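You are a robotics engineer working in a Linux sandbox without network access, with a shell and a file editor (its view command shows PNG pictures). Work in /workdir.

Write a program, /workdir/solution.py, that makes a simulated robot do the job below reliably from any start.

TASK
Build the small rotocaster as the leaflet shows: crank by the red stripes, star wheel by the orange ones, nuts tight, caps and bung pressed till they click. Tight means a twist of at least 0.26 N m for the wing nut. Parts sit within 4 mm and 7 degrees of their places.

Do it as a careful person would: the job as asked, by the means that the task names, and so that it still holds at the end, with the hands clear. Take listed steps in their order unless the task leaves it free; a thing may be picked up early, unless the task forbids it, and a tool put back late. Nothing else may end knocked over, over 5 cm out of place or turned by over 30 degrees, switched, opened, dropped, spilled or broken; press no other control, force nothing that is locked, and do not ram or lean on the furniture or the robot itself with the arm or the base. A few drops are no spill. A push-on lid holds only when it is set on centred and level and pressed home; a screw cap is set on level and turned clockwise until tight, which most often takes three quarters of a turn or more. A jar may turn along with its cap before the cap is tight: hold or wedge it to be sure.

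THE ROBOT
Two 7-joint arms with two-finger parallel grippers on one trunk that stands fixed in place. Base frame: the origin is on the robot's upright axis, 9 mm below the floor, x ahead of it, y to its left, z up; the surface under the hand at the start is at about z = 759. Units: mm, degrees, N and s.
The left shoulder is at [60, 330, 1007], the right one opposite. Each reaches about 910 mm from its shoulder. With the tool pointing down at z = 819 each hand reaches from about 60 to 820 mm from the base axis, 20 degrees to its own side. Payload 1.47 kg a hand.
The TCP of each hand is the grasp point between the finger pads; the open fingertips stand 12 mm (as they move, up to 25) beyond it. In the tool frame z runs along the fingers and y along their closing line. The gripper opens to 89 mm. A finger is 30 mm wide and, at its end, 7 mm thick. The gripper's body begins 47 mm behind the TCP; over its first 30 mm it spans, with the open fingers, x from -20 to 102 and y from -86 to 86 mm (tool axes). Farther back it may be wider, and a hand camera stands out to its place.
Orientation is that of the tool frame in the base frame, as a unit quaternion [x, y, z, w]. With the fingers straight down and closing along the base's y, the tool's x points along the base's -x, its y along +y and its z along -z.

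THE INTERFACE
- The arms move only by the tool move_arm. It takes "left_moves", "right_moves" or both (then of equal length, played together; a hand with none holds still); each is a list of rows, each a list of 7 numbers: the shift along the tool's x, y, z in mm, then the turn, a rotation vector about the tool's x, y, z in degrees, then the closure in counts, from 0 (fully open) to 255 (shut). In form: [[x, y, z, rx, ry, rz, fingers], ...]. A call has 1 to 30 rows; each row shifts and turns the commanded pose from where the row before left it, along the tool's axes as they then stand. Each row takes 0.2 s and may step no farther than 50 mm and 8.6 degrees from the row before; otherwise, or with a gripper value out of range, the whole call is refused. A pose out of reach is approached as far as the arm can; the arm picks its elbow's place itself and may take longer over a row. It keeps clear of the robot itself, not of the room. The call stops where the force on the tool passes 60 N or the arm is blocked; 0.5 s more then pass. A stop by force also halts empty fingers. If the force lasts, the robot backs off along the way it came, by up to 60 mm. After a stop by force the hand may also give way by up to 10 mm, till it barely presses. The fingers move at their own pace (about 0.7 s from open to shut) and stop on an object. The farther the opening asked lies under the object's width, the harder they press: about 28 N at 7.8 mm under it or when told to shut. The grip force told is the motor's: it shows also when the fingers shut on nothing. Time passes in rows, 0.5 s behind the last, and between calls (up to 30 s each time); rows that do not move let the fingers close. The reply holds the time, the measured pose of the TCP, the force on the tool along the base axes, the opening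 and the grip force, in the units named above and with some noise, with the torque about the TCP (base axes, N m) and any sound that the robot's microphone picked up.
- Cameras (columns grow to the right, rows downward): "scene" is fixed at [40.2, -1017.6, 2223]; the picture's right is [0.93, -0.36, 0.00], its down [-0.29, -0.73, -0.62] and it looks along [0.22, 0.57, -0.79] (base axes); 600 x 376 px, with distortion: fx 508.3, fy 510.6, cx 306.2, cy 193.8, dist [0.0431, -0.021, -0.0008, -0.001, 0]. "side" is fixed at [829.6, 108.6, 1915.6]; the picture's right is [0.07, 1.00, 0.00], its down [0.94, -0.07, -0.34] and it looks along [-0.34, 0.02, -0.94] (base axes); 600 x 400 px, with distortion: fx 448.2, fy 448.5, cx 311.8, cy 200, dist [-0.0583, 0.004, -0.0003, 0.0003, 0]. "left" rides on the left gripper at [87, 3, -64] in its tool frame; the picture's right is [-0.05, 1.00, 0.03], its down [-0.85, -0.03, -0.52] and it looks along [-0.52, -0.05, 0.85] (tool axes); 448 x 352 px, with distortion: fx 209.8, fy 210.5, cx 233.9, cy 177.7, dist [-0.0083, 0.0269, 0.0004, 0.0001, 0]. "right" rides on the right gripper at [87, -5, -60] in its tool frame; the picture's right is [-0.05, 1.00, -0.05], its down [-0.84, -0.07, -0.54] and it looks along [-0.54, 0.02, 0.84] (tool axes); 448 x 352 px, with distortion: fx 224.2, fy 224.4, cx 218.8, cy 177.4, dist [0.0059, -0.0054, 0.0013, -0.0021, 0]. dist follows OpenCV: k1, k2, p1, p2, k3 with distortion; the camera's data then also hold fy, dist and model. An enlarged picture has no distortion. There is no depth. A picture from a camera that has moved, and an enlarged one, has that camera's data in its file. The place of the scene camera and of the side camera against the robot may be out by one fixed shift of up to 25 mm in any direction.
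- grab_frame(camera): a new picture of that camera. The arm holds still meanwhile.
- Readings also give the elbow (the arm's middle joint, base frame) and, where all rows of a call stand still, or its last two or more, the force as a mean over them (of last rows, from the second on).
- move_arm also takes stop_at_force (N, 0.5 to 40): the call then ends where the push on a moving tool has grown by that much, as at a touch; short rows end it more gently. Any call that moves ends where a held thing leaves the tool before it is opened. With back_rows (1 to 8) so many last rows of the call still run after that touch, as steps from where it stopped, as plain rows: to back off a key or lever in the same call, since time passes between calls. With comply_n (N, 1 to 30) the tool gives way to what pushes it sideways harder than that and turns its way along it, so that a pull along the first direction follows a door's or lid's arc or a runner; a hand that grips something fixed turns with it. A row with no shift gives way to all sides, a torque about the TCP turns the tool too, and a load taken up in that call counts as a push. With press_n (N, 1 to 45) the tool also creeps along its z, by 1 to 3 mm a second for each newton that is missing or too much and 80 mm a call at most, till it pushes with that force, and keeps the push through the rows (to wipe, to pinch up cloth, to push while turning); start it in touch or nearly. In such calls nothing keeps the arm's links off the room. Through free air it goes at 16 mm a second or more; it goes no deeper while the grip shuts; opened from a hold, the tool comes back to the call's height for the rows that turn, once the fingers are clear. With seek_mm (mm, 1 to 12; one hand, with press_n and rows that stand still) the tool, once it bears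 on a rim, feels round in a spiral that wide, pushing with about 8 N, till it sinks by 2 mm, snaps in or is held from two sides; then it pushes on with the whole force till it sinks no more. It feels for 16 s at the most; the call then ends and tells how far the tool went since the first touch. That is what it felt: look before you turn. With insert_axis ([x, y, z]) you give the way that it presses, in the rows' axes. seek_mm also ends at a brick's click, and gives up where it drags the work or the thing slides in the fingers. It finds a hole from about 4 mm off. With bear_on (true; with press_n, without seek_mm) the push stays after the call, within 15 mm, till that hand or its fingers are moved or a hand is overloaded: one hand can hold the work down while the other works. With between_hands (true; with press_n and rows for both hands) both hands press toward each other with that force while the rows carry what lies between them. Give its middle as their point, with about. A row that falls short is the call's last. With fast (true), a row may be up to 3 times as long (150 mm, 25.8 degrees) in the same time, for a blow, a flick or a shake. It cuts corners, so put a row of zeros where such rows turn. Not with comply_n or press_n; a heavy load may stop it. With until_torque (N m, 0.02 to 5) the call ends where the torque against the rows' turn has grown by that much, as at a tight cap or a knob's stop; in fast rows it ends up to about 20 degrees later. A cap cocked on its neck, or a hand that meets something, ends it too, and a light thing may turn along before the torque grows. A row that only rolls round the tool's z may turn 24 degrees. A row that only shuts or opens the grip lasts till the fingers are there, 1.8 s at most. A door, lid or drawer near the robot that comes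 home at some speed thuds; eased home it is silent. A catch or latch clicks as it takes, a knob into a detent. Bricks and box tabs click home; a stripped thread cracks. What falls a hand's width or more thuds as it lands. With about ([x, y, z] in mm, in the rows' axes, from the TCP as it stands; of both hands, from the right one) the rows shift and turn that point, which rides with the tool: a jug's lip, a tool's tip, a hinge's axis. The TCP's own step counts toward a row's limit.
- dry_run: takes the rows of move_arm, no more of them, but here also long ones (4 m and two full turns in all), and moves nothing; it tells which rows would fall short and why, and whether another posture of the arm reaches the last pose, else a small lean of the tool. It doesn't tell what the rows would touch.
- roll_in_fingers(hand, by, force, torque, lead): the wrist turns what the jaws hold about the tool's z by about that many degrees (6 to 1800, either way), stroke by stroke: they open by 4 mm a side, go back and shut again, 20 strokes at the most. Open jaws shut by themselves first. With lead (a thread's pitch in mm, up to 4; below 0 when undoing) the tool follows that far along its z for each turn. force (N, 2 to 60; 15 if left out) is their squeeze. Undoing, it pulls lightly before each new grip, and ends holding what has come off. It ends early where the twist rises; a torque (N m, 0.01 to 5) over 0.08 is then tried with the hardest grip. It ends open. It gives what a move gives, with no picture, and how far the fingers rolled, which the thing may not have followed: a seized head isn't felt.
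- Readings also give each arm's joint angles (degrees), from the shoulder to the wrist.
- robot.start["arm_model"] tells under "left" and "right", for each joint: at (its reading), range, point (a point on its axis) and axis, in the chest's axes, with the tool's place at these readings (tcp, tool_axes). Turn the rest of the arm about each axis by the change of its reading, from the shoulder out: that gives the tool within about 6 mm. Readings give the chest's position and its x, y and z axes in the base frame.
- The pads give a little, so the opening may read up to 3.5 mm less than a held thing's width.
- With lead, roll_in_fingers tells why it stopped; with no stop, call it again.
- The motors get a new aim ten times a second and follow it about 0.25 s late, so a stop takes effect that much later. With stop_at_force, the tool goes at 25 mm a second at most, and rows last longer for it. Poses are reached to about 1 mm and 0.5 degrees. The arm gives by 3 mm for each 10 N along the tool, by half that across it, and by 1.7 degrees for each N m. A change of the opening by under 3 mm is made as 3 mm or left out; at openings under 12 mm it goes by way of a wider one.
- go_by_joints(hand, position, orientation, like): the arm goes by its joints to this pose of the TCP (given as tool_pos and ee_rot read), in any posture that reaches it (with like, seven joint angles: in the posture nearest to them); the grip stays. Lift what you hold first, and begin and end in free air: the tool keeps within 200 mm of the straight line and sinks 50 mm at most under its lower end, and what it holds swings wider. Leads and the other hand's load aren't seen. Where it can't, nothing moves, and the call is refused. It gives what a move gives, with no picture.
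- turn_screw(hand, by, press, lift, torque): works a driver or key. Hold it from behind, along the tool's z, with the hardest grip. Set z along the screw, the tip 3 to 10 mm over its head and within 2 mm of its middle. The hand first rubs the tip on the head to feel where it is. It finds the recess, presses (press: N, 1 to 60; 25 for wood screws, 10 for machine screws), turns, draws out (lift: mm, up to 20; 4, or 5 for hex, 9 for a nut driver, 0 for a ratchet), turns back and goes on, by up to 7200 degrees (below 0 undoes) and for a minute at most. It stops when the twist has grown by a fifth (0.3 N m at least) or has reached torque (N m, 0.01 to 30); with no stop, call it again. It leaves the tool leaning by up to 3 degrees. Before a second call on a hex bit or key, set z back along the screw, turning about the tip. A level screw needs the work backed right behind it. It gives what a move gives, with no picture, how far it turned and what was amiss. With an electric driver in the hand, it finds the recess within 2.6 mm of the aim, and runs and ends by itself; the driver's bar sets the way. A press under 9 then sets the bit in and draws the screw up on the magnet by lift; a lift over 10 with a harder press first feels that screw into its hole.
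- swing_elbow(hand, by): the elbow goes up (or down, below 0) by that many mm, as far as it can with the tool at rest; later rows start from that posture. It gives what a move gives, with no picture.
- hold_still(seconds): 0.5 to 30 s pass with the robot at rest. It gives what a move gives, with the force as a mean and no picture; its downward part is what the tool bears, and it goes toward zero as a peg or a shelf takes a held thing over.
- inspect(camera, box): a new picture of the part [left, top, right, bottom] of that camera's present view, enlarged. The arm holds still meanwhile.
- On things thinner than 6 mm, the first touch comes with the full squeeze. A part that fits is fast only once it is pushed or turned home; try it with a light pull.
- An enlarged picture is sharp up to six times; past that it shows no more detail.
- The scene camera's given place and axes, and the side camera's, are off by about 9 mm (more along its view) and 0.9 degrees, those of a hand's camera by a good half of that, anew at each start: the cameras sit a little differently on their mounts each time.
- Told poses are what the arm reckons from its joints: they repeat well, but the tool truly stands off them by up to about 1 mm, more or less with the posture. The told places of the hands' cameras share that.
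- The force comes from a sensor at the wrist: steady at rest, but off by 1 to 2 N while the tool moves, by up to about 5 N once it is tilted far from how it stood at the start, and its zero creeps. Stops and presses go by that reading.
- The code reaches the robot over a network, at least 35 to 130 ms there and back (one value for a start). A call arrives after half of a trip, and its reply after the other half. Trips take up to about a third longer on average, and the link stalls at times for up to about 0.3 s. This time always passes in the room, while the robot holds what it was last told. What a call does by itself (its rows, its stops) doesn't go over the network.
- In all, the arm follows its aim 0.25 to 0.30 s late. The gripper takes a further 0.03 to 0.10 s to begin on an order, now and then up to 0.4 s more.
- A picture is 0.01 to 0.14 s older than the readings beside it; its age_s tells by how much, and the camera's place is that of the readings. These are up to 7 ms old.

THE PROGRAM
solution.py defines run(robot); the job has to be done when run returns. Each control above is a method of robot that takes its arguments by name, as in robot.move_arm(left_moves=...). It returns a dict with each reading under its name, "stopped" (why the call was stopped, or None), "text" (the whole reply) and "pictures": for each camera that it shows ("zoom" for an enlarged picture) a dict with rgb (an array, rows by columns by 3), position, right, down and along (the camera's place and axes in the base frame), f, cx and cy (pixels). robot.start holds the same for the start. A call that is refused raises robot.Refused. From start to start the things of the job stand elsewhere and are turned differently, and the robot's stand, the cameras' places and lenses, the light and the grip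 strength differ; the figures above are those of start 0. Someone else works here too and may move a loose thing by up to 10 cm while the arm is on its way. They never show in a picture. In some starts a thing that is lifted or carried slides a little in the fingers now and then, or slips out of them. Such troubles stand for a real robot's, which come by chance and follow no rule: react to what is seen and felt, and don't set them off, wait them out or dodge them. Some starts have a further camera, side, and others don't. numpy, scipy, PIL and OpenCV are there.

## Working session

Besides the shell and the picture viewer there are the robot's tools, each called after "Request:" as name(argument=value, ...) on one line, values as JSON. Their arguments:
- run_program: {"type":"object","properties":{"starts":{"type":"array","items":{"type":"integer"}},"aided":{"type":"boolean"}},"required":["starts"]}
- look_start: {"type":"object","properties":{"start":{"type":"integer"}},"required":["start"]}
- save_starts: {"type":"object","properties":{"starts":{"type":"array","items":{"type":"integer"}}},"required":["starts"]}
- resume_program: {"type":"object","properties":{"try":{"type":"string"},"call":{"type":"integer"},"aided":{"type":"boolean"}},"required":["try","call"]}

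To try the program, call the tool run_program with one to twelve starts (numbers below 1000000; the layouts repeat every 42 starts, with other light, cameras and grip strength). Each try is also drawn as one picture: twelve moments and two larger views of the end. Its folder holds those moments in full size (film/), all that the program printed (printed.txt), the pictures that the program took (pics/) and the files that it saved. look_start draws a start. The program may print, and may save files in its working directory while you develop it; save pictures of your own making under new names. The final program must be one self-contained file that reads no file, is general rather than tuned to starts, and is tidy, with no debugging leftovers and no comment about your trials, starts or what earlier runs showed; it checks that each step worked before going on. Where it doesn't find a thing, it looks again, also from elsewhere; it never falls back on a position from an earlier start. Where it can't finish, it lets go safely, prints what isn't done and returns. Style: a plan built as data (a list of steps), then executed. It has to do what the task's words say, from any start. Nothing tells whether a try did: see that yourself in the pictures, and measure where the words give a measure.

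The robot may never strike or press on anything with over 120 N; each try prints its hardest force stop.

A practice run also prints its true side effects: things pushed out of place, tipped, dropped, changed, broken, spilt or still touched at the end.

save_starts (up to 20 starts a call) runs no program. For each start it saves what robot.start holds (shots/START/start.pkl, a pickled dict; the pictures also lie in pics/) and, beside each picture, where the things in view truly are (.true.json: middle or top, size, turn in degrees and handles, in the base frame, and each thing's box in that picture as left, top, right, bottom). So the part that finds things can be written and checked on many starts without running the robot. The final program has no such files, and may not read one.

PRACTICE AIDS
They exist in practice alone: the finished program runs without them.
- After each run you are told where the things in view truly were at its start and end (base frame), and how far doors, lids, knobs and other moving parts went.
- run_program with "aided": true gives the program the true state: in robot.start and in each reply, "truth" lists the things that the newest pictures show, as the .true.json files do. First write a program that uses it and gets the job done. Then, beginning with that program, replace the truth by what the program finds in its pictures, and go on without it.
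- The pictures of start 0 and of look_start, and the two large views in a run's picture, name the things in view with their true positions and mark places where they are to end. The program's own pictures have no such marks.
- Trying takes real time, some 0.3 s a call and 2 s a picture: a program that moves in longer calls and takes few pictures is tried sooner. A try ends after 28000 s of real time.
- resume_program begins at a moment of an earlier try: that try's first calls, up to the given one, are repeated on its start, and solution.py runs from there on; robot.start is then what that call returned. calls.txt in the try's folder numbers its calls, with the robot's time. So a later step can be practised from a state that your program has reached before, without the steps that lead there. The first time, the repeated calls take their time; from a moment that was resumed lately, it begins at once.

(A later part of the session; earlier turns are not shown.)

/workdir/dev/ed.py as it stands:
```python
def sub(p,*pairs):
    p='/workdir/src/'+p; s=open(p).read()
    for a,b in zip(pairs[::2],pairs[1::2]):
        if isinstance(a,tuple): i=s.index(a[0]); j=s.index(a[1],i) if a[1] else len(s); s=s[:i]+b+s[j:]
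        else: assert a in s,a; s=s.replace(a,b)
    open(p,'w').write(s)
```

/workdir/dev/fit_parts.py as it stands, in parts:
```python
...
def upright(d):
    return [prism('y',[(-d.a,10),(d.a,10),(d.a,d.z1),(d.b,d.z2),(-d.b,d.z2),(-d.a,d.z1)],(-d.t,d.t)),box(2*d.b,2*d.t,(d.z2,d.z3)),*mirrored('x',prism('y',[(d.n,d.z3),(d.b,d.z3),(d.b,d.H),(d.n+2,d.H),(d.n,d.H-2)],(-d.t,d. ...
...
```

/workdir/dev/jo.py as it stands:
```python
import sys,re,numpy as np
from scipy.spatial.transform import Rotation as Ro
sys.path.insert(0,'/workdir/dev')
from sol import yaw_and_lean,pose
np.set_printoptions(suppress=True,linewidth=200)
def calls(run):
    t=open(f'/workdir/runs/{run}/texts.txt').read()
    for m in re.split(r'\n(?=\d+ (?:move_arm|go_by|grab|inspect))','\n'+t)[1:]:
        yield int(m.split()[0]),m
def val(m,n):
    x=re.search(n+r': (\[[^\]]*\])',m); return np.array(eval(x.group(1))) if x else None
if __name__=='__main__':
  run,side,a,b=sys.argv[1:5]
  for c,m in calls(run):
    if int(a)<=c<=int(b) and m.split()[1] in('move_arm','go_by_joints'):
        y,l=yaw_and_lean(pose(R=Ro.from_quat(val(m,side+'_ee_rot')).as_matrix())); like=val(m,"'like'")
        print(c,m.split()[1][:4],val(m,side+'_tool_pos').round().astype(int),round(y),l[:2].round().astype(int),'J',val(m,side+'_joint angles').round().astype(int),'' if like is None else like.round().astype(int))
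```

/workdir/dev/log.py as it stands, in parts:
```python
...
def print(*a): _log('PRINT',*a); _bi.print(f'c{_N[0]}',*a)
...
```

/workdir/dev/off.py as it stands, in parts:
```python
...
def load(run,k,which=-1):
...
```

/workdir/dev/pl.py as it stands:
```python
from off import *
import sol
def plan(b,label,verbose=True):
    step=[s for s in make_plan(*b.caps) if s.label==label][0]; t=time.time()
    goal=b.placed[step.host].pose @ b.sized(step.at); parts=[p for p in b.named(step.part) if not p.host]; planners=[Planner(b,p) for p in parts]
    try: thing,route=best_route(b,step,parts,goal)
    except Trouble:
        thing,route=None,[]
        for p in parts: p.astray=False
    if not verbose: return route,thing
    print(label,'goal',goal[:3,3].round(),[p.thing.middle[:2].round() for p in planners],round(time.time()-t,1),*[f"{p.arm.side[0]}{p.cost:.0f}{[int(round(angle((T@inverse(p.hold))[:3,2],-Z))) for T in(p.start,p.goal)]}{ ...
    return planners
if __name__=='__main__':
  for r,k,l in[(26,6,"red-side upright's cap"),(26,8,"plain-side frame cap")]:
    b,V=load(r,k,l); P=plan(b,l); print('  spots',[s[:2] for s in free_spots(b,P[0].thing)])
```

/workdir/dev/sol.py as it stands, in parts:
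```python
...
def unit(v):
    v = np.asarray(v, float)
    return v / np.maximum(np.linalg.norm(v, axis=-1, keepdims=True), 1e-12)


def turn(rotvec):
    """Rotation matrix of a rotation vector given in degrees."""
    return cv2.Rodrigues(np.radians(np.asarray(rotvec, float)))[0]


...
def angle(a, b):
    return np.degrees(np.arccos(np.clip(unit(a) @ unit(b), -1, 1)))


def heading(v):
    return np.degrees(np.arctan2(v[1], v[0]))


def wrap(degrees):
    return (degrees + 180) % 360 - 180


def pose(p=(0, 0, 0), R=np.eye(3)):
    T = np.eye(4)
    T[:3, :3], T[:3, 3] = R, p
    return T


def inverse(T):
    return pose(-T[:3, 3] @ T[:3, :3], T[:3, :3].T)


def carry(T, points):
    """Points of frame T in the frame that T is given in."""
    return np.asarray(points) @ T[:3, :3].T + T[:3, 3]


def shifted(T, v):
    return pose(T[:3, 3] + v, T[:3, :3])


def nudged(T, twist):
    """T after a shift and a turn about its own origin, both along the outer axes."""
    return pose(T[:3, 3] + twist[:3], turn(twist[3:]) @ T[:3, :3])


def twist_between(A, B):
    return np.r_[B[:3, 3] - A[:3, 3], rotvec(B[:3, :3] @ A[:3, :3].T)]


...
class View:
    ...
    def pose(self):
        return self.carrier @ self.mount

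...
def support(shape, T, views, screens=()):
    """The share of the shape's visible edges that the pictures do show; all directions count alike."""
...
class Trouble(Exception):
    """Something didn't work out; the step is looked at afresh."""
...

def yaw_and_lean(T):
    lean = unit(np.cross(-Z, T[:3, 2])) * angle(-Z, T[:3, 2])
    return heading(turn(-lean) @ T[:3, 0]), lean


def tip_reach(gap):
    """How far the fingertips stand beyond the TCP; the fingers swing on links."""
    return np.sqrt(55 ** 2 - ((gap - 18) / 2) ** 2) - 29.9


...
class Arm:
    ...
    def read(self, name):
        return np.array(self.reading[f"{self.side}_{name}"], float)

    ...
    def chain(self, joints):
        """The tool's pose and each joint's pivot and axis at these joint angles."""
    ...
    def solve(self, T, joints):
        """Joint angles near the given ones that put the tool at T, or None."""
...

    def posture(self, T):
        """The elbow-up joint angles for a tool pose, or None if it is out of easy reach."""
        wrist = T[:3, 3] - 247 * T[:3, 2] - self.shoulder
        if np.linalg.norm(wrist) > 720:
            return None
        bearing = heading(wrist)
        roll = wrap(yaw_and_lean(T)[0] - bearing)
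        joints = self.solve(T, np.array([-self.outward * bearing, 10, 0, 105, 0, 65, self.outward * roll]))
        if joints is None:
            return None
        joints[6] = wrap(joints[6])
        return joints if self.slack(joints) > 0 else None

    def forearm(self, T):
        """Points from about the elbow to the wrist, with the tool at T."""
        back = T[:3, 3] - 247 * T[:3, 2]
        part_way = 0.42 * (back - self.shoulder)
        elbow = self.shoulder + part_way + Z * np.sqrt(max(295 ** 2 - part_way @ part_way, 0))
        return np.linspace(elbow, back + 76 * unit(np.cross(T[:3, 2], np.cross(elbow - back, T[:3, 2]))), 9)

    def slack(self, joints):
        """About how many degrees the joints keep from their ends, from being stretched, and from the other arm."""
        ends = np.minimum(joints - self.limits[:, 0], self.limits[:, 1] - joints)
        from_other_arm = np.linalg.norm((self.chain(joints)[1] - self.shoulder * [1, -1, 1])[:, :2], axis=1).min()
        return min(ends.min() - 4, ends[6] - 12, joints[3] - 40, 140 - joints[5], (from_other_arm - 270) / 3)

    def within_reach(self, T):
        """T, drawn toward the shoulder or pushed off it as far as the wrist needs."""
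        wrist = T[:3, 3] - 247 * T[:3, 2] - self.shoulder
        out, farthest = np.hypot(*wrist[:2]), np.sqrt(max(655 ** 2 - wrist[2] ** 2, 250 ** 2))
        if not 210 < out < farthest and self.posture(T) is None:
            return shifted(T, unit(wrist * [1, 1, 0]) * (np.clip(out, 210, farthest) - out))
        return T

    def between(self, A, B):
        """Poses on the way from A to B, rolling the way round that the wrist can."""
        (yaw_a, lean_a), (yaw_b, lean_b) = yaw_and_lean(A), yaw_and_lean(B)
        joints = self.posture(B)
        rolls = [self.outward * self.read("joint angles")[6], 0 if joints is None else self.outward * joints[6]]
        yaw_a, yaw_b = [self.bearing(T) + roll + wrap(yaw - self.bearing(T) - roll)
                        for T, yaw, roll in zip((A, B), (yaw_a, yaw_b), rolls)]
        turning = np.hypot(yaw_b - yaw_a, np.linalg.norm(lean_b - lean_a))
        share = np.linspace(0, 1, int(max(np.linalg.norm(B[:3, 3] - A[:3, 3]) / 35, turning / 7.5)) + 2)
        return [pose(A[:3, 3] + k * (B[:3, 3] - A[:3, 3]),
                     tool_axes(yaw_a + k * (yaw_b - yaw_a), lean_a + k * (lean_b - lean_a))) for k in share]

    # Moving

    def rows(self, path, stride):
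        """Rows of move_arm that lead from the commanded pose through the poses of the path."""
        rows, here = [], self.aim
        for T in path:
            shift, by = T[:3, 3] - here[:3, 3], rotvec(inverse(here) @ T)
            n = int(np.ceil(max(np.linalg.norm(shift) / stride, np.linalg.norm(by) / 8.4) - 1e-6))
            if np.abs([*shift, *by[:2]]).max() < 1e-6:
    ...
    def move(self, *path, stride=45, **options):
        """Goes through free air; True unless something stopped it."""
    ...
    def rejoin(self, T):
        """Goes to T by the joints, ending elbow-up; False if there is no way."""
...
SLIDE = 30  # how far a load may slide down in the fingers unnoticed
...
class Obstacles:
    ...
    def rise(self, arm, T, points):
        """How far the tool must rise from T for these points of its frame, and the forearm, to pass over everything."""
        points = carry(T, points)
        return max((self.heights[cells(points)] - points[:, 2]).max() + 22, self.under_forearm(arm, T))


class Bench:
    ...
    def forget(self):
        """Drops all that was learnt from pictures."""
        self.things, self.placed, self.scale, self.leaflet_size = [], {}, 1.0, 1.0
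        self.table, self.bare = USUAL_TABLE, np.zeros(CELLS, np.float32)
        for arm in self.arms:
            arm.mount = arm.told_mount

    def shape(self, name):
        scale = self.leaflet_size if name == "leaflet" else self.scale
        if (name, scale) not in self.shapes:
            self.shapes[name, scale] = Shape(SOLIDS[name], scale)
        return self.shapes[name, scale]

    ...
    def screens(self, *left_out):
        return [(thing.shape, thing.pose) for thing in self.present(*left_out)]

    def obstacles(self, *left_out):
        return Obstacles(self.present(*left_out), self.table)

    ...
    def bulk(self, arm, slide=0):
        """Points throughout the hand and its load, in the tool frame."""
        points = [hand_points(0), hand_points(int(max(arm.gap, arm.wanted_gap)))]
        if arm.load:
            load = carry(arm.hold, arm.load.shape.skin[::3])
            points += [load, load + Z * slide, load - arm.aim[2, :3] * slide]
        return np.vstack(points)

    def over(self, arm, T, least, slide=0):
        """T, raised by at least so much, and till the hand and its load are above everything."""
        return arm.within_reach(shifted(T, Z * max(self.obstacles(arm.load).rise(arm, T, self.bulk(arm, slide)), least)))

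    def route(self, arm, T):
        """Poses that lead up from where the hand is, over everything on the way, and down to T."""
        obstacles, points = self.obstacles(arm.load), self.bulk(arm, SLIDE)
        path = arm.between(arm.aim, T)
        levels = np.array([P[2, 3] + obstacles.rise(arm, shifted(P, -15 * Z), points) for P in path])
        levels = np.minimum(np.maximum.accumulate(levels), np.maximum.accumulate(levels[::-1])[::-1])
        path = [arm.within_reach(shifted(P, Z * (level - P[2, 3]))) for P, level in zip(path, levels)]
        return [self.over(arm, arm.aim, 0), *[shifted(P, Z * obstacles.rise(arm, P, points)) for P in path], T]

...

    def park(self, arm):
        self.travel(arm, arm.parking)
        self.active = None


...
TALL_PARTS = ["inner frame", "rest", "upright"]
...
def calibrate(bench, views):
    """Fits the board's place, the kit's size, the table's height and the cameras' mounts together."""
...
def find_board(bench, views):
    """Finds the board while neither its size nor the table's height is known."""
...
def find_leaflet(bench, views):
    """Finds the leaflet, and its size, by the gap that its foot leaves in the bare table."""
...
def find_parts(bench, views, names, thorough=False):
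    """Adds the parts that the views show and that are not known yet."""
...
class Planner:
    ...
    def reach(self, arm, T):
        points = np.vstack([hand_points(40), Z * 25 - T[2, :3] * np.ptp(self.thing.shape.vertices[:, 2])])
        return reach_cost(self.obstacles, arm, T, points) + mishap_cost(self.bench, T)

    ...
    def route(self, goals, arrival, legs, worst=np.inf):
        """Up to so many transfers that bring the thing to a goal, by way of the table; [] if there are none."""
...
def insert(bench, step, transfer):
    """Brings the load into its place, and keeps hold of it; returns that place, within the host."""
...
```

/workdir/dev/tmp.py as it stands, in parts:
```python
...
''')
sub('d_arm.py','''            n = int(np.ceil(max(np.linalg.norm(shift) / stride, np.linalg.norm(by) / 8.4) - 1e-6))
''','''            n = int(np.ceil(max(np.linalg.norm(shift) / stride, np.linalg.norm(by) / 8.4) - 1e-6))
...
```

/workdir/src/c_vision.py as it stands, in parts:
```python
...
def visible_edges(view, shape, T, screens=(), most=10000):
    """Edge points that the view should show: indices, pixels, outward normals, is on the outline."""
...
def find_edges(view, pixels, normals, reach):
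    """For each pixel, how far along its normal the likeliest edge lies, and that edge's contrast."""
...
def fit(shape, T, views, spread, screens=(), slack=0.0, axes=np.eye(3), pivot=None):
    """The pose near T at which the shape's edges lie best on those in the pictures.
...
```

```bash
cd /workdir/dev; python3 -c "
from jo import *
from pl import *
A=[]
for k in (3,11,12,13,14,15,16,17,18,19):
    for c,m in calls(f'027_start{k}'):
        if m.split()[1]=='go_by_joints':
            side='left' if \"'left'\" in m[:60] else 'right'; like=val(m,\"'like'\"); J=val(m,side+'_joint angles')
            if np.abs(J-like).max()<22: A.append(J)
A=np.array(A); print(A.min(0),A.max(0)); print(A[np.argsort(A[:,1])[:8]].round())
b,V=load(27,12,\"plain-side upright's cap\"); r,t=plan(b,\"plain-side upright's cap\",False); p=r[0]; arm=p.arm
G=p.goal@inverse(p.hold); print(G[:3,3],yaw_and_lean(G),arm.posture(G).round(),arm.posture(shifted(G,Z*70)).round())
now=np.array([-34,5,16,161,-33,-33,46.]); e=arm.posture(shifted(G,Z*70))
for j in np.linspace(now,e,8): T,P,_=arm.chain(j); print(j.round(),T[:3,3].round(),P[4].round(),round(angle(T[:3,2],-Z)))
"; grep -E "go_by" ../runs/027_start12/calls.txt | tail -3 | cut -c1-200; sed -n 396,412p ../runs/027_start12/calls.txt | cut -c1-220
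```

```text
[ -58.7  -55.6  -25.4   41.3  -94.9  -31.7 -157.6] [ 80.7  67.9  19.9 176.1  98.3  99.1 151.6]
[[-31. -56.  -1. 151.  20.  67. -36.]
 [ 29. -54.   1. 155.   1.  41.  -2.]
 [-30. -54.  -1. 151.  21.  65. -35.]
 [-31. -53.  -1. 151.  21.  65. -37.]
 [-43. -53.   1. 148.  26.  71. -52.]
 [ 39. -51.   0. 151.   2.  42.  -3.]
 [-31. -49.   0. 176.  25.  52.  62.]
 [-30. -49.   0. 176.  23.  51.  78.]]
[ 449.66 -237.09  908.21] (np.float64(-126.80222109675064), array([ 30.03, -22.46,   0.  ])) [  8. -20.  -2. 156.  59.  31.  84.] [  3. -29.  -0. 152.  46.  41.  98.]
[-34.   5.  16. 161. -33. -33.  46.] [ 511. -360.  865.] [ 284. -403.  982.] 46
[-29.   0.  14. 160. -22. -22.  53.] [ 516. -390.  871.] [ 296. -393. 1005.] 42
[-23.  -5.  11. 158. -10. -12.  61.] [ 514. -406.  882.] [ 304. -382. 1030.] 38
[-18.  -9.   9. 157.   1.  -1.  68.] [ 506. -407.  894.] [ 310. -369. 1057.] 34
[-13. -14.   7. 156.  12.   9.  76.] [ 495. -389.  906.] [ 311. -356. 1084.] 29
[ -8. -19.   4. 154.  23.  20.  83.] [ 483. -353.  921.] [ 310. -342. 1112.] 27
[ -2. -24.   2. 153.  35.  30.  91.] [ 468. -301.  943.] [ 304. -330. 1140.] 29
[  3. -29.  -0. 152.  46.  41.  98.] [ 450. -237.  978.] [ 294. -319. 1167.] 38
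344 530.2 s go_by_joints
378 574.4 s go_by_joints
390 592.2 s go_by_joints
396 600.3 s move_arm
397 602.3 s move_arm
398 605.8 s move_arm
399 607.4 s move_arm
400 608.2 s move_arm
401 609.1 s move_arm
402 609.9 s move_arm
403 611.3 s move_arm
404 612.2 s move_arm
405 613.0 s move_arm
406 613.9 s move_arm
407 614.7 s move_arm
408 616.1 s move_arm
409 617.0 s move_arm
410 617.8 s move_arm
411 618.9 s move_arm
412 619.8 s move_arm
```

```bash
cd /workdir/dev; cat > /tmp/e.py <<'EOF'
import sys; sys.path.insert(0,'/workdir/dev')
from ed import sub
sub('d_arm.py',
('''    def posture(self, T):''','''    def forearm'''),'''    def elbow_up(self, T):
        """The elbow-up joint angles for a tool pose, or None."""
        wrist = T[:3, 3] - 247 * T[:3, 2] - self.shoulder
        if np.linalg.norm(wrist) > 720:
            return None
        bearing = heading(wrist)
        roll = wrap(yaw_of(T) - bearing)
        joints = self.solve(T, np.array([-self.outward * bearing, 10, 0, 105, 0, 65, self.outward * roll]))
        return None if joints is None else np.r_[joints[:6], wrap(joints[6])]

    def posture(self, T):
        """The joint angles for a tool pose, or None if it is out of easy reach."""
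        joints = self.elbow_up(T)
        return joints if joints is not None and self.slack(joints) > 0 else None

''',
('''        """About how many degrees the joints keep''','''    def within_reach'''),'''        """About how many degrees the joints keep from their ends, from odd postures, and from the other arm."""
        ends = np.minimum(joints - self.limits[:, 0], self.limits[:, 1] - joints)
        from_other_arm = np.linalg.norm((self.chain(joints)[1] - self.shoulder * [1, -1, 1])[:, :2], axis=1).min()
        return min(ends.min() - 4, ends[6] - 12, joints[1] + 66, joints[3] - 40, 140 - joints[5],
                   (from_other_arm - 270) / 3)

''',
('''    def between(self, A, B):''','''    # Moving'''),'''    def way_to(self, T):
        """The tool's poses while the joints turn evenly from where they are to their elbow-up angles for T."""
        now, then = self.read("joint angles"), self.elbow_up(T)
        if then is None:
            raise Trouble(f"the {self.side} arm can't reach that far")
        steps = int((np.abs(then - now) / [3, 3, 3, 3, 6, 6, 7.5]).max()) + 2
        return [self.aim, *[self.chain(joints)[0] for joints in np.linspace(now, then, steps)[1:-1]], T]

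''',
('''def yaw_and_lean''','''def tip_reach'''),'''def yaw_of(T):
    """The yaw that the tool would have if it were set upright."""
    return heading(turn(unit(np.cross(Z, T[:3, 2])) * angle(-Z, T[:3, 2])) @ T[:3, 0])


''')
sub('e_bench.py',
('''    def route(self, arm, T):''','''    def park('''),'''    def route(self, arm, T, obstacles):
        """Poses that lead over everything on the way from where the hand is, and down to T."""
        path, points = arm.way_to(T), self.bulk(arm, SLIDE)
        lifts = np.array([max(obstacles.rise(arm, P, points) + 15, 0) for P in path])
        lifts = np.minimum(np.maximum.accumulate(lifts), np.maximum.accumulate(lifts[::-1])[::-1])
        path = [arm.within_reach(shifted(P, Z * lift)) for P, lift in zip(path, lifts)]
        return [shifted(P, Z * max(obstacles.rise(arm, P, points), 0)) for P in path] + [T]

    def swing(self, arm, T, obstacles):
        """Goes to T by the joints, if their plain way there is short and clear; True if it did."""
        if arm.posture(T) is None:
            return False
        tools, points = np.array(arm.way_to(T)), self.bulk(arm, SLIDE)
        track, line = tools[:, :3, 3], np.linspace(arm.aim[:3, 3], T[:3, 3], len(tools))
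        return (np.linalg.norm(track - line, axis=1).max() < 170 and track[:, 2].min() > line[:, 2].min() - 35
                and all(obstacles.rise(arm, P, points) < 10 for P in tools) and arm.rejoin(T))

    def travel(self, arm, T):
        """Takes the hand to T, a pose with free air above it, once the other arm is out of the way.

        Long stretches are gone by the joints, which keeps the elbow up.
        """
        if self.active not in (None, arm):
            self.park(self.active)
        self.active, obstacles, raised = arm, self.obstacles(arm.load), self.over(arm, arm.aim, 0, SLIDE)
        if np.linalg.norm((raised - arm.aim)[:3, 3]) > 5 or not arm.load and abs(arm.gap - arm.wanted_gap) > 5:
            arm.move(raised)
        path = self.route(arm, T, obstacles)
        while path:
            gone = next((n for n in range(len(path), 4, -1) if self.swing(arm, path[n - 1], obstacles)), 0)
            if not gone and not arm.move(*path[:5]) and len(path) <= 5:
                raise Trouble(f"the {arm.side} arm was held up on its way")
            del path[:gone or 5]

''')
EOF
python3 /tmp/e.py; cd ..; grep -n "yaw_and_lean" src/*; python3 dev/build.py dev/log.py "_LIMIT=12000"; cd dev; sed -i 's/from sol import yaw_and_lean,pose/from sol import yaw_of,pose,unit,angle,Z\nyaw_and_lean=lambda T:(yaw_of(T),unit(np.cross(-Z,T[:3,2]))*angle(-Z,T[:3,2]))/' jo.py
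cat > cal.py <<'EOF'
from off import *
import sol
def cal(r,k,n=0,verbose=True):
    b,V=load(r,k,-1); V=V[24*n:24*n+24]; b.forget()
    for v in V: v.mount=v.arm.mount
    W,C=V[:10],V[10:]
    def rep(tag):
        B=b.placed['board']; sc=b.screens(B)
        print(k,tag,round(b.scale,3),B.pose[:3,3].round(1),*[twist_between(a.told_mount,a.mount).round(1) for a in b.arms],' '.join(f'{support(B.shape,B.pose,[v],sc)*100:.0f}' for v in C),round(support(B.shape,B.pose,C,sc),2))
    find_board(b,W)
    if verbose: rep('wide')
    find_leaflet(b,W); find_parts(b,W,TALL_PARTS)
    for i in range(2):
        calibrate(b,V)
        if verbose or i: rep('close')
    return b,V
if __name__=='__main__':
    for a in sys.argv[1:]: cal(*map(int,a.split(':')))
EOF
python3 cal.py 27:14 27:16 27:17 27:15
```

```text
14 wide 0.984 [ 546.7 -107.8  761.3] [ 2.   1.1  1.2  0.1 -0.2 -0.3] [ 10.6  -0.4 -15.5  -0.3   0.1   0.6] 25 32 23 25 34 23 27 22 20 30 18 23 36 25 0.26
14 close 0.984 [ 545.9 -107.8  746.5] [-7.3  2.5 14.9  0.2  0.1 -0.3] [ 3.7  0.9 -2.1 -0.1 -0.1  0.7] 68 75 44 33 53 67 45 80 67 80 80 78 67 72 0.66
14 close 0.984 [ 545.9 -107.7  746.5] [-7.2  2.4 14.9  0.1  0.1 -0.3] [ 3.7  0.9 -2.1 -0.1 -0.   0.7] 70 77 47 32 55 68 46 80 67 77 79 78 66 69 0.66
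16 wide 1.035 [494.1 109.1 741.4] [-7.3 -0.8  9.   0.1  0.2 -0.4] [-12.5  -2.2  20.9  -0.    0.1   0.2] 32 29 27 25 30 24 30 30 32 30 32 32 34 24 0.3
16 close 1.035 [494.3 109.2 749.9] [-3.3 -0.4  1.1  0.1  0.3 -0.4] [-6.9 -2.1 12.1 -0.1 -0.   0.2] 59 48 65 74 62 38 52 48 63 84 78 70 47 75 0.62
16 close 1.035 [494.3 109.1 749.9] [-3.3 -0.4  1.1  0.1  0.3 -0.4] [-6.9 -2.1 12.  -0.1 -0.1  0.2] 59 47 64 74 61 34 46 52 64 84 78 71 50 76 0.61
17 wide 1.041 [597.8 -82.  720.8] [ -4.6 -13.2   1.1  -2.8   0.4   4.9] [-11.3 -16.4   1.   -2.2   0.    5.2] 26 32 30 32 30 30 31 27 26 30 29 29 33 31 0.3
17 close 1.04 [597.2 -82.1 719.9] [ -5.4 -13.9   2.1  -2.9   0.4   5.2] [-11.3 -17.1   2.1  -2.3  -0.    5.5] 29 30 34 30 30 26 28 27 33 28 24 30 43 31 0.3
17 close 1.042 [597.4 -82.2 719.2] [ -5.6 -13.9   1.9  -2.9   0.4   5.2] [-11.5 -17.    2.   -2.3  -0.    5.5] 31 29 35 28 28 26 27 27 30 30 27 29 42 30 0.3
15 wide 1.053 [538.1 -41.2 798.9] [ 19.2   5.2 -26.7   0.1  -0.2  -0.6] [ 28.    0.9 -40.7   0.2  -0.4   0.1] 25 24 22 24 31 36 31 26 27 32 28 36 30 35 0.3
15 close 1.056 [538.6 -41.3 754.7] [-3.5  3.1 10.2 -0.1 -0.1 -0.6] [ 6.5  0.4 -3.6  0.1 -0.4  0.1] 76 85 86 83 85 72 77 88 77 87 78 85 91 89 0.83
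15 close 1.056 [538.5 -41.4 754.8] [-3.6  2.8 10.1 -0.2 -0.1 -0.5] [ 6.7  0.9 -4.1  0.1 -0.5  0.2] 82 85 88 85 89 86 89 88 77 86 90 86 92 89 0.87
```

```bash
cd /workdir/dev; sed -n 1,58p ../src/c_vision.py; cat > cal2.py <<'EOF'
from cal import *
for a in sys.argv[1:]:
    b,V=cal(*map(int,a.split(':')),verbose=False); B=b.placed['board']; sc=b.screens(B); M=[]
    for v in V:
        T=B.pose
        for slack in (8,3): T=fit(B.shape,T,[v],np.array([1,1,1,.25,.25,.25])*slack/2,sc,slack)
        i,px,n,o=visible_edges(v,B.shape,T,sc,300)
        if len(i)>120 and support(B.shape,T,[v],sc)>.68:
            off,c=find_edges(v,px,n,2.5); m=c>4; M.append((v,B.shape.points[i[m]]/b.scale,(px+n*off[:,None])[m],n[m]))
    def res(x,free):
        x=x*free; T=nudged(B.pose,x[:6]); s=b.scale*(1+x[6]/100); out=[]
        for v,P,q,n in M:
            y=x[7:].reshape(2,-1)[int(v.side=='right')]; C=v.carrier@nudged(v.arm.mount,y[:6]); L=v.carrier@v.arm.told_mount
            p=carry(inverse(C),carry(T,P*s)); u=p[:,:2]/p[:,2:]; u=u*(1+y[6]/100+y[9]/100*np.array([1,-1])+y[10]/100*(u**2).sum(1)[:,None])+y[7:9]/100
            out.append(((u*np.diag(v.K)[:2]+v.K[:2,2]-q)*n).sum(1))
        return out
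    for name,board,cam in [('base',[1,1,1,0,0,1,1],[1]*6+[0]*5),('tilt',[1]*7,[1]*6+[0]*5),('f',[1,1,1,0,0,1,1],[1]*7+[0]*4),('f,c',[1,1,1,0,0,1,1],[1]*9+[0]*2),('all',[1]*7,[1]*11)]:
        free=np.array(board+cam*2,float); r=least_squares(lambda x:np.r_[np.concatenate(res(x,free)),x*1e-2],0*free,loss='soft_l1',f_scale=.3)
        print('  ',name,len(M),round(np.median(np.abs(r.fun)),3),r.x[:7].round(2),r.x[13:18].round(2),r.x[24:].round(2),*[twist_between(a.told_mount,nudged(a.mount,y[:6]))[:3].round(1) for a,y in zip(b.arms,r.x[7:].reshape(2,-1))])
EOF
(python3 cal2.py 27:14 27:15 > /tmp/a.txt & python3 cal2.py 27:16 27:11 > /tmp/b.txt; wait; cat /tmp/a.txt /tmp/b.txt | tr -s ' ')
```

```text
# ---------------------------------------------------------------------------
# Pictures, and fitting shapes to their edges
# ---------------------------------------------------------------------------


class View:
    """A picture without distortion; its camera sits at `mount` on something at `carrier`."""

    def __init__(self, picture, carrier=np.eye(4), mount=None):
        self.K = np.array([[picture["f"], 0, picture["cx"] - 0.5],
                           [0, picture.get("fy", picture["f"]), picture["cy"] - 0.5], [0, 0, 1]])
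        self.rgb = np.asarray(picture["rgb"]).astype(np.float32)
        if "dist" in picture:
            self.rgb = cv2.undistort(self.rgb, self.K, np.array(picture["dist"], float))
        self.size = np.array(self.rgb.shape[1::-1])
        self.carrier, self.arm, self.screens, self.outlines = carrier, None, [], {}
        self.mount = inverse(carrier) @ camera_pose(picture) if mount is None else mount
        self.light = cv2.GaussianBlur((self.rgb + 10) ** 2, (0, 0), 0.7)

    @property
    def pose(self):
        return self.carrier @ self.mount

    @property
    def eye(self):
        return self.pose[:3, 3]

    def palette(self):
        return Palette(self)

    def project(self, points, camera=None):
        p = carry(inverse(self.pose if camera is None else camera), points) @ self.K.T
        return p[..., :2] / np.maximum(p[..., 2:], 1.0)

    def shows(self, pixels, margin=0):
        return ((pixels >= margin) & (pixels <= self.size - 1 - margin)).all(-1)

    def rays(self, pixels):
        pixels = np.asarray(pixels, float)
        flat = (pixels - self.K[:2, 2]) / np.diag(self.K)[:2]
        return np.concatenate([flat, np.ones_like(flat[..., :1])], -1) @ self.pose[:3, :3].T

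    def on_level(self, pixels, z):
        rays = self.rays(pixels)
        return self.eye + rays * (z - self.eye[2]) / np.minimum(rays[..., 2:], -1e-3)

    def grain(self, point):
        """How many mm a pixel covers at this point."""
        return max((point - self.eye) @ self.pose[:3, 2], 40) / self.K[0, 0]


def camera_pose(picture):
    axes = np.array([picture["right"], picture["down"], picture["along"]], float).T
    return pose(picture["position"], Rotation.from_matrix(axes).as_matrix())


def sample(image, pixels):
14 close 0.984 [ 545.9 -107.7 746.5] [-7.2 2.4 14.9 0.1 0.1 -0.3] [ 3.7 0.9 -2.1 -0.1 -0. 0.7] 70 77 47 32 55 68 46 80 67 77 79 78 66 69 0.66
 base 19 0.525 [ 0.16 0.18 0.2 -0. 0. 0.32 -0.03] [-0. 0. -0. -0. 0.] [0. 0. 0. 0. 0.] [-7.3 2.1 14.9] [ 3. 0.4 -1.9]
 tilt 19 0.503 [ 0.11 0.11 0.27 0.14 -0.25 0.33 -0.04] [ 0. 0. -0. 0. 0.] [0. 0. 0. 0. 0.] [-7.5 2.3 14.8] [ 3.1 0.4 -1.9]
 f 19 0.518 [ 0.2 0.17 0.33 -0. 0. 0.34 -0.02] [-0.88 -0. 0. -0. -0. ] [-0.05 0. 0. 0. 0. ] [-7.7 2. 16.2] [ 2.9 0.4 -2. ]
 f,c 19 0.51 [0.19 0.13 0.31 0. 0. 0.29 0.03] [-0.92 -0.13 -0.13 0. -0. ] [0.02 0.62 0.48 0. 0. ] [-7.6 2. 16.2] [ 3. 0.4 -2.3]
 all 19 0.478 [ 0.13 0.05 0.4 0.17 -0.27 0.28 0. ] [-0.91 -0.13 -0.23 -0. 0.46] [0.1 0.71 0.2 0.13 0.04] [-7.5 2.2 15.7] [ 3.1 0.4 -2.4]
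15 close 1.056 [538.5 -41.4 754.8] [-3.6 2.8 10.1 -0.2 -0.1 -0.5] [ 6.7 0.9 -4.1 0.1 -0.5 0.2] 82 85 88 85 89 86 89 88 77 86 90 86 92 89 0.87
 base 20 0.27 [-0. 0.03 0.02 0. -0. -0. -0.08] [-0. 0. -0. -0. -0.] [0. 0. 0. 0. 0.] [-3.5 2.8 10.4] [ 6.8 0.8 -3.8]
 tilt 20 0.268 [ 0.02 0.03 0.01 0.02 0.03 -0. -0.09] [-0. 0. -0. -0. 0.] [0. 0. 0. 0. 0.] [-3.5 2.8 10.4] [ 6.8 0.8 -3.8]
 f 20 0.265 [-0.01 0.02 0.02 -0. 0. 0. -0.07] [-0.2 -0. -0. -0. 0. ] [0.23 0. 0. 0. 0. ] [-3.6 2.8 10.7] [ 7. 0.9 -4.3]
 f,c 20 0.258 [-0.02 0.03 -0. 0. 0. 0.01 -0.05] [-0.21 -0.06 0.01 -0. 0. ] [0.18 0.15 0.16 0. 0. ] [-3.6 2.8 10.7] [ 6.9 1. -4.3]
 all 20 0.248 [ 0.01 0.03 0.02 0.02 0.03 0.01 -0.07] [-0.15 -0.04 -0.08 0.07 0.34] [ 0.16 0.08 0.06 -0.02 0.23] [-3.4 2.9 10.2] [ 6.9 1. -4.4]
16 close 1.035 [494.3 109.1 749.9] [-3.3 -0.4 1.1 0.1 0.3 -0.4] [-6.9 -2.1 12. -0.1 -0.1 0.2] 59 47 64 74 61 34 46 52 64 84 78 71 50 76 0.61
 base 20 0.541 [-0.01 0.09 -0.09 -0. 0. 0.07 -0.2 ] [-0. 0. 0. 0. 0.] [0. 0. 0. 0. 0.] [-3.3 -0.6 1.7] [-7.6 -3. 12.3]
 tilt 20 0.549 [-0.01 0.07 -0.08 0.11 0. 0.05 -0.18] [-0. 0. 0. 0. -0.] [0. 0. 0. 0. 0.] [-3.3 -0.7 1.6] [-7.5 -2.9 12.3]
 f 20 0.531 [-0.04 0.01 -0.18 0. 0. 0.05 -0.26] [-0.01 -0. -0. -0. 0. ] [0.97 0. 0. 0. 0. ] [-3.3 -0.6 1.9] [-7.4 -2.6 10.8]
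 f,c 20 0.488 [-0.05 -0.05 -0.15 0. 0. 0.03 -0.27] [-0.04 -0.01 0.04 -0. 0. ] [ 1. 0.81 -0.15 0. 0. ] [-3.4 -0.6 1.8] [-7.5 -2.5 10.8]
 all 20 0.489 [-0.05 -0.07 -0.15 0.14 -0.02 0. -0.24] [-0.03 -0.04 0.2 0.02 -0.45] [ 0.8 0.84 -0.22 -0.09 0.49] [-3.6 -0.5 2.1] [-7.3 -2.4 10.7]
11 close 1.051 [495.6 42.5 752.6] [-2.1 1.5 -1.9 -0. -0.1 0. ] [-0.8 -0.7 -1.3 -0.5 0.2 -0.1] 83 71 81 83 63 71 84 78 82 80 84 75 70 81 0.78
 base 22 0.371 [-0.04 0.03 -0.05 0. -0. 0.01 0.07] [-0. 0. -0. 0. -0.] [0. 0. 0. 0. 0.] [-2.3 1.4 -2.2] [-0.6 -0.6 -1.3]
 tilt 22 0.376 [ 0.01 0.01 -0.06 0.07 0.06 0. 0.07] [-0. 0. -0. -0. 0.] [0. 0. 0. 0. 0.] [-2.3 1.4 -2.2] [-0.5 -0.6 -1.3]
 f 22 0.365 [-0.03 0.02 0. 0. 0. -0. 0.09] [-0.43 -0. 0. -0. -0. ] [0.09 0. 0. 0. 0. ] [-2.4 1.6 -1.5] [-0.6 -0.6 -1.6]
 f,c 22 0.369 [-0.01 0.03 -0. -0. 0. 0.01 0.08] [-0.39 0.2 -0.11 -0. -0. ] [ 0.15 -0.29 -0.04 0. 0. ] [-2.3 1.7 -1.5] [-0.5 -0.7 -1.6]
 all 22 0.368 [0.04 0. 0.02 0.06 0.07 0.02 0.07] [-0.4 0.29 -0.1 0.01 0.1 ] [ 0.16 -0.28 0. 0.05 -0.07] [-2.3 1.7 -1.6] [-0.5 -0.7 -1.6]
```

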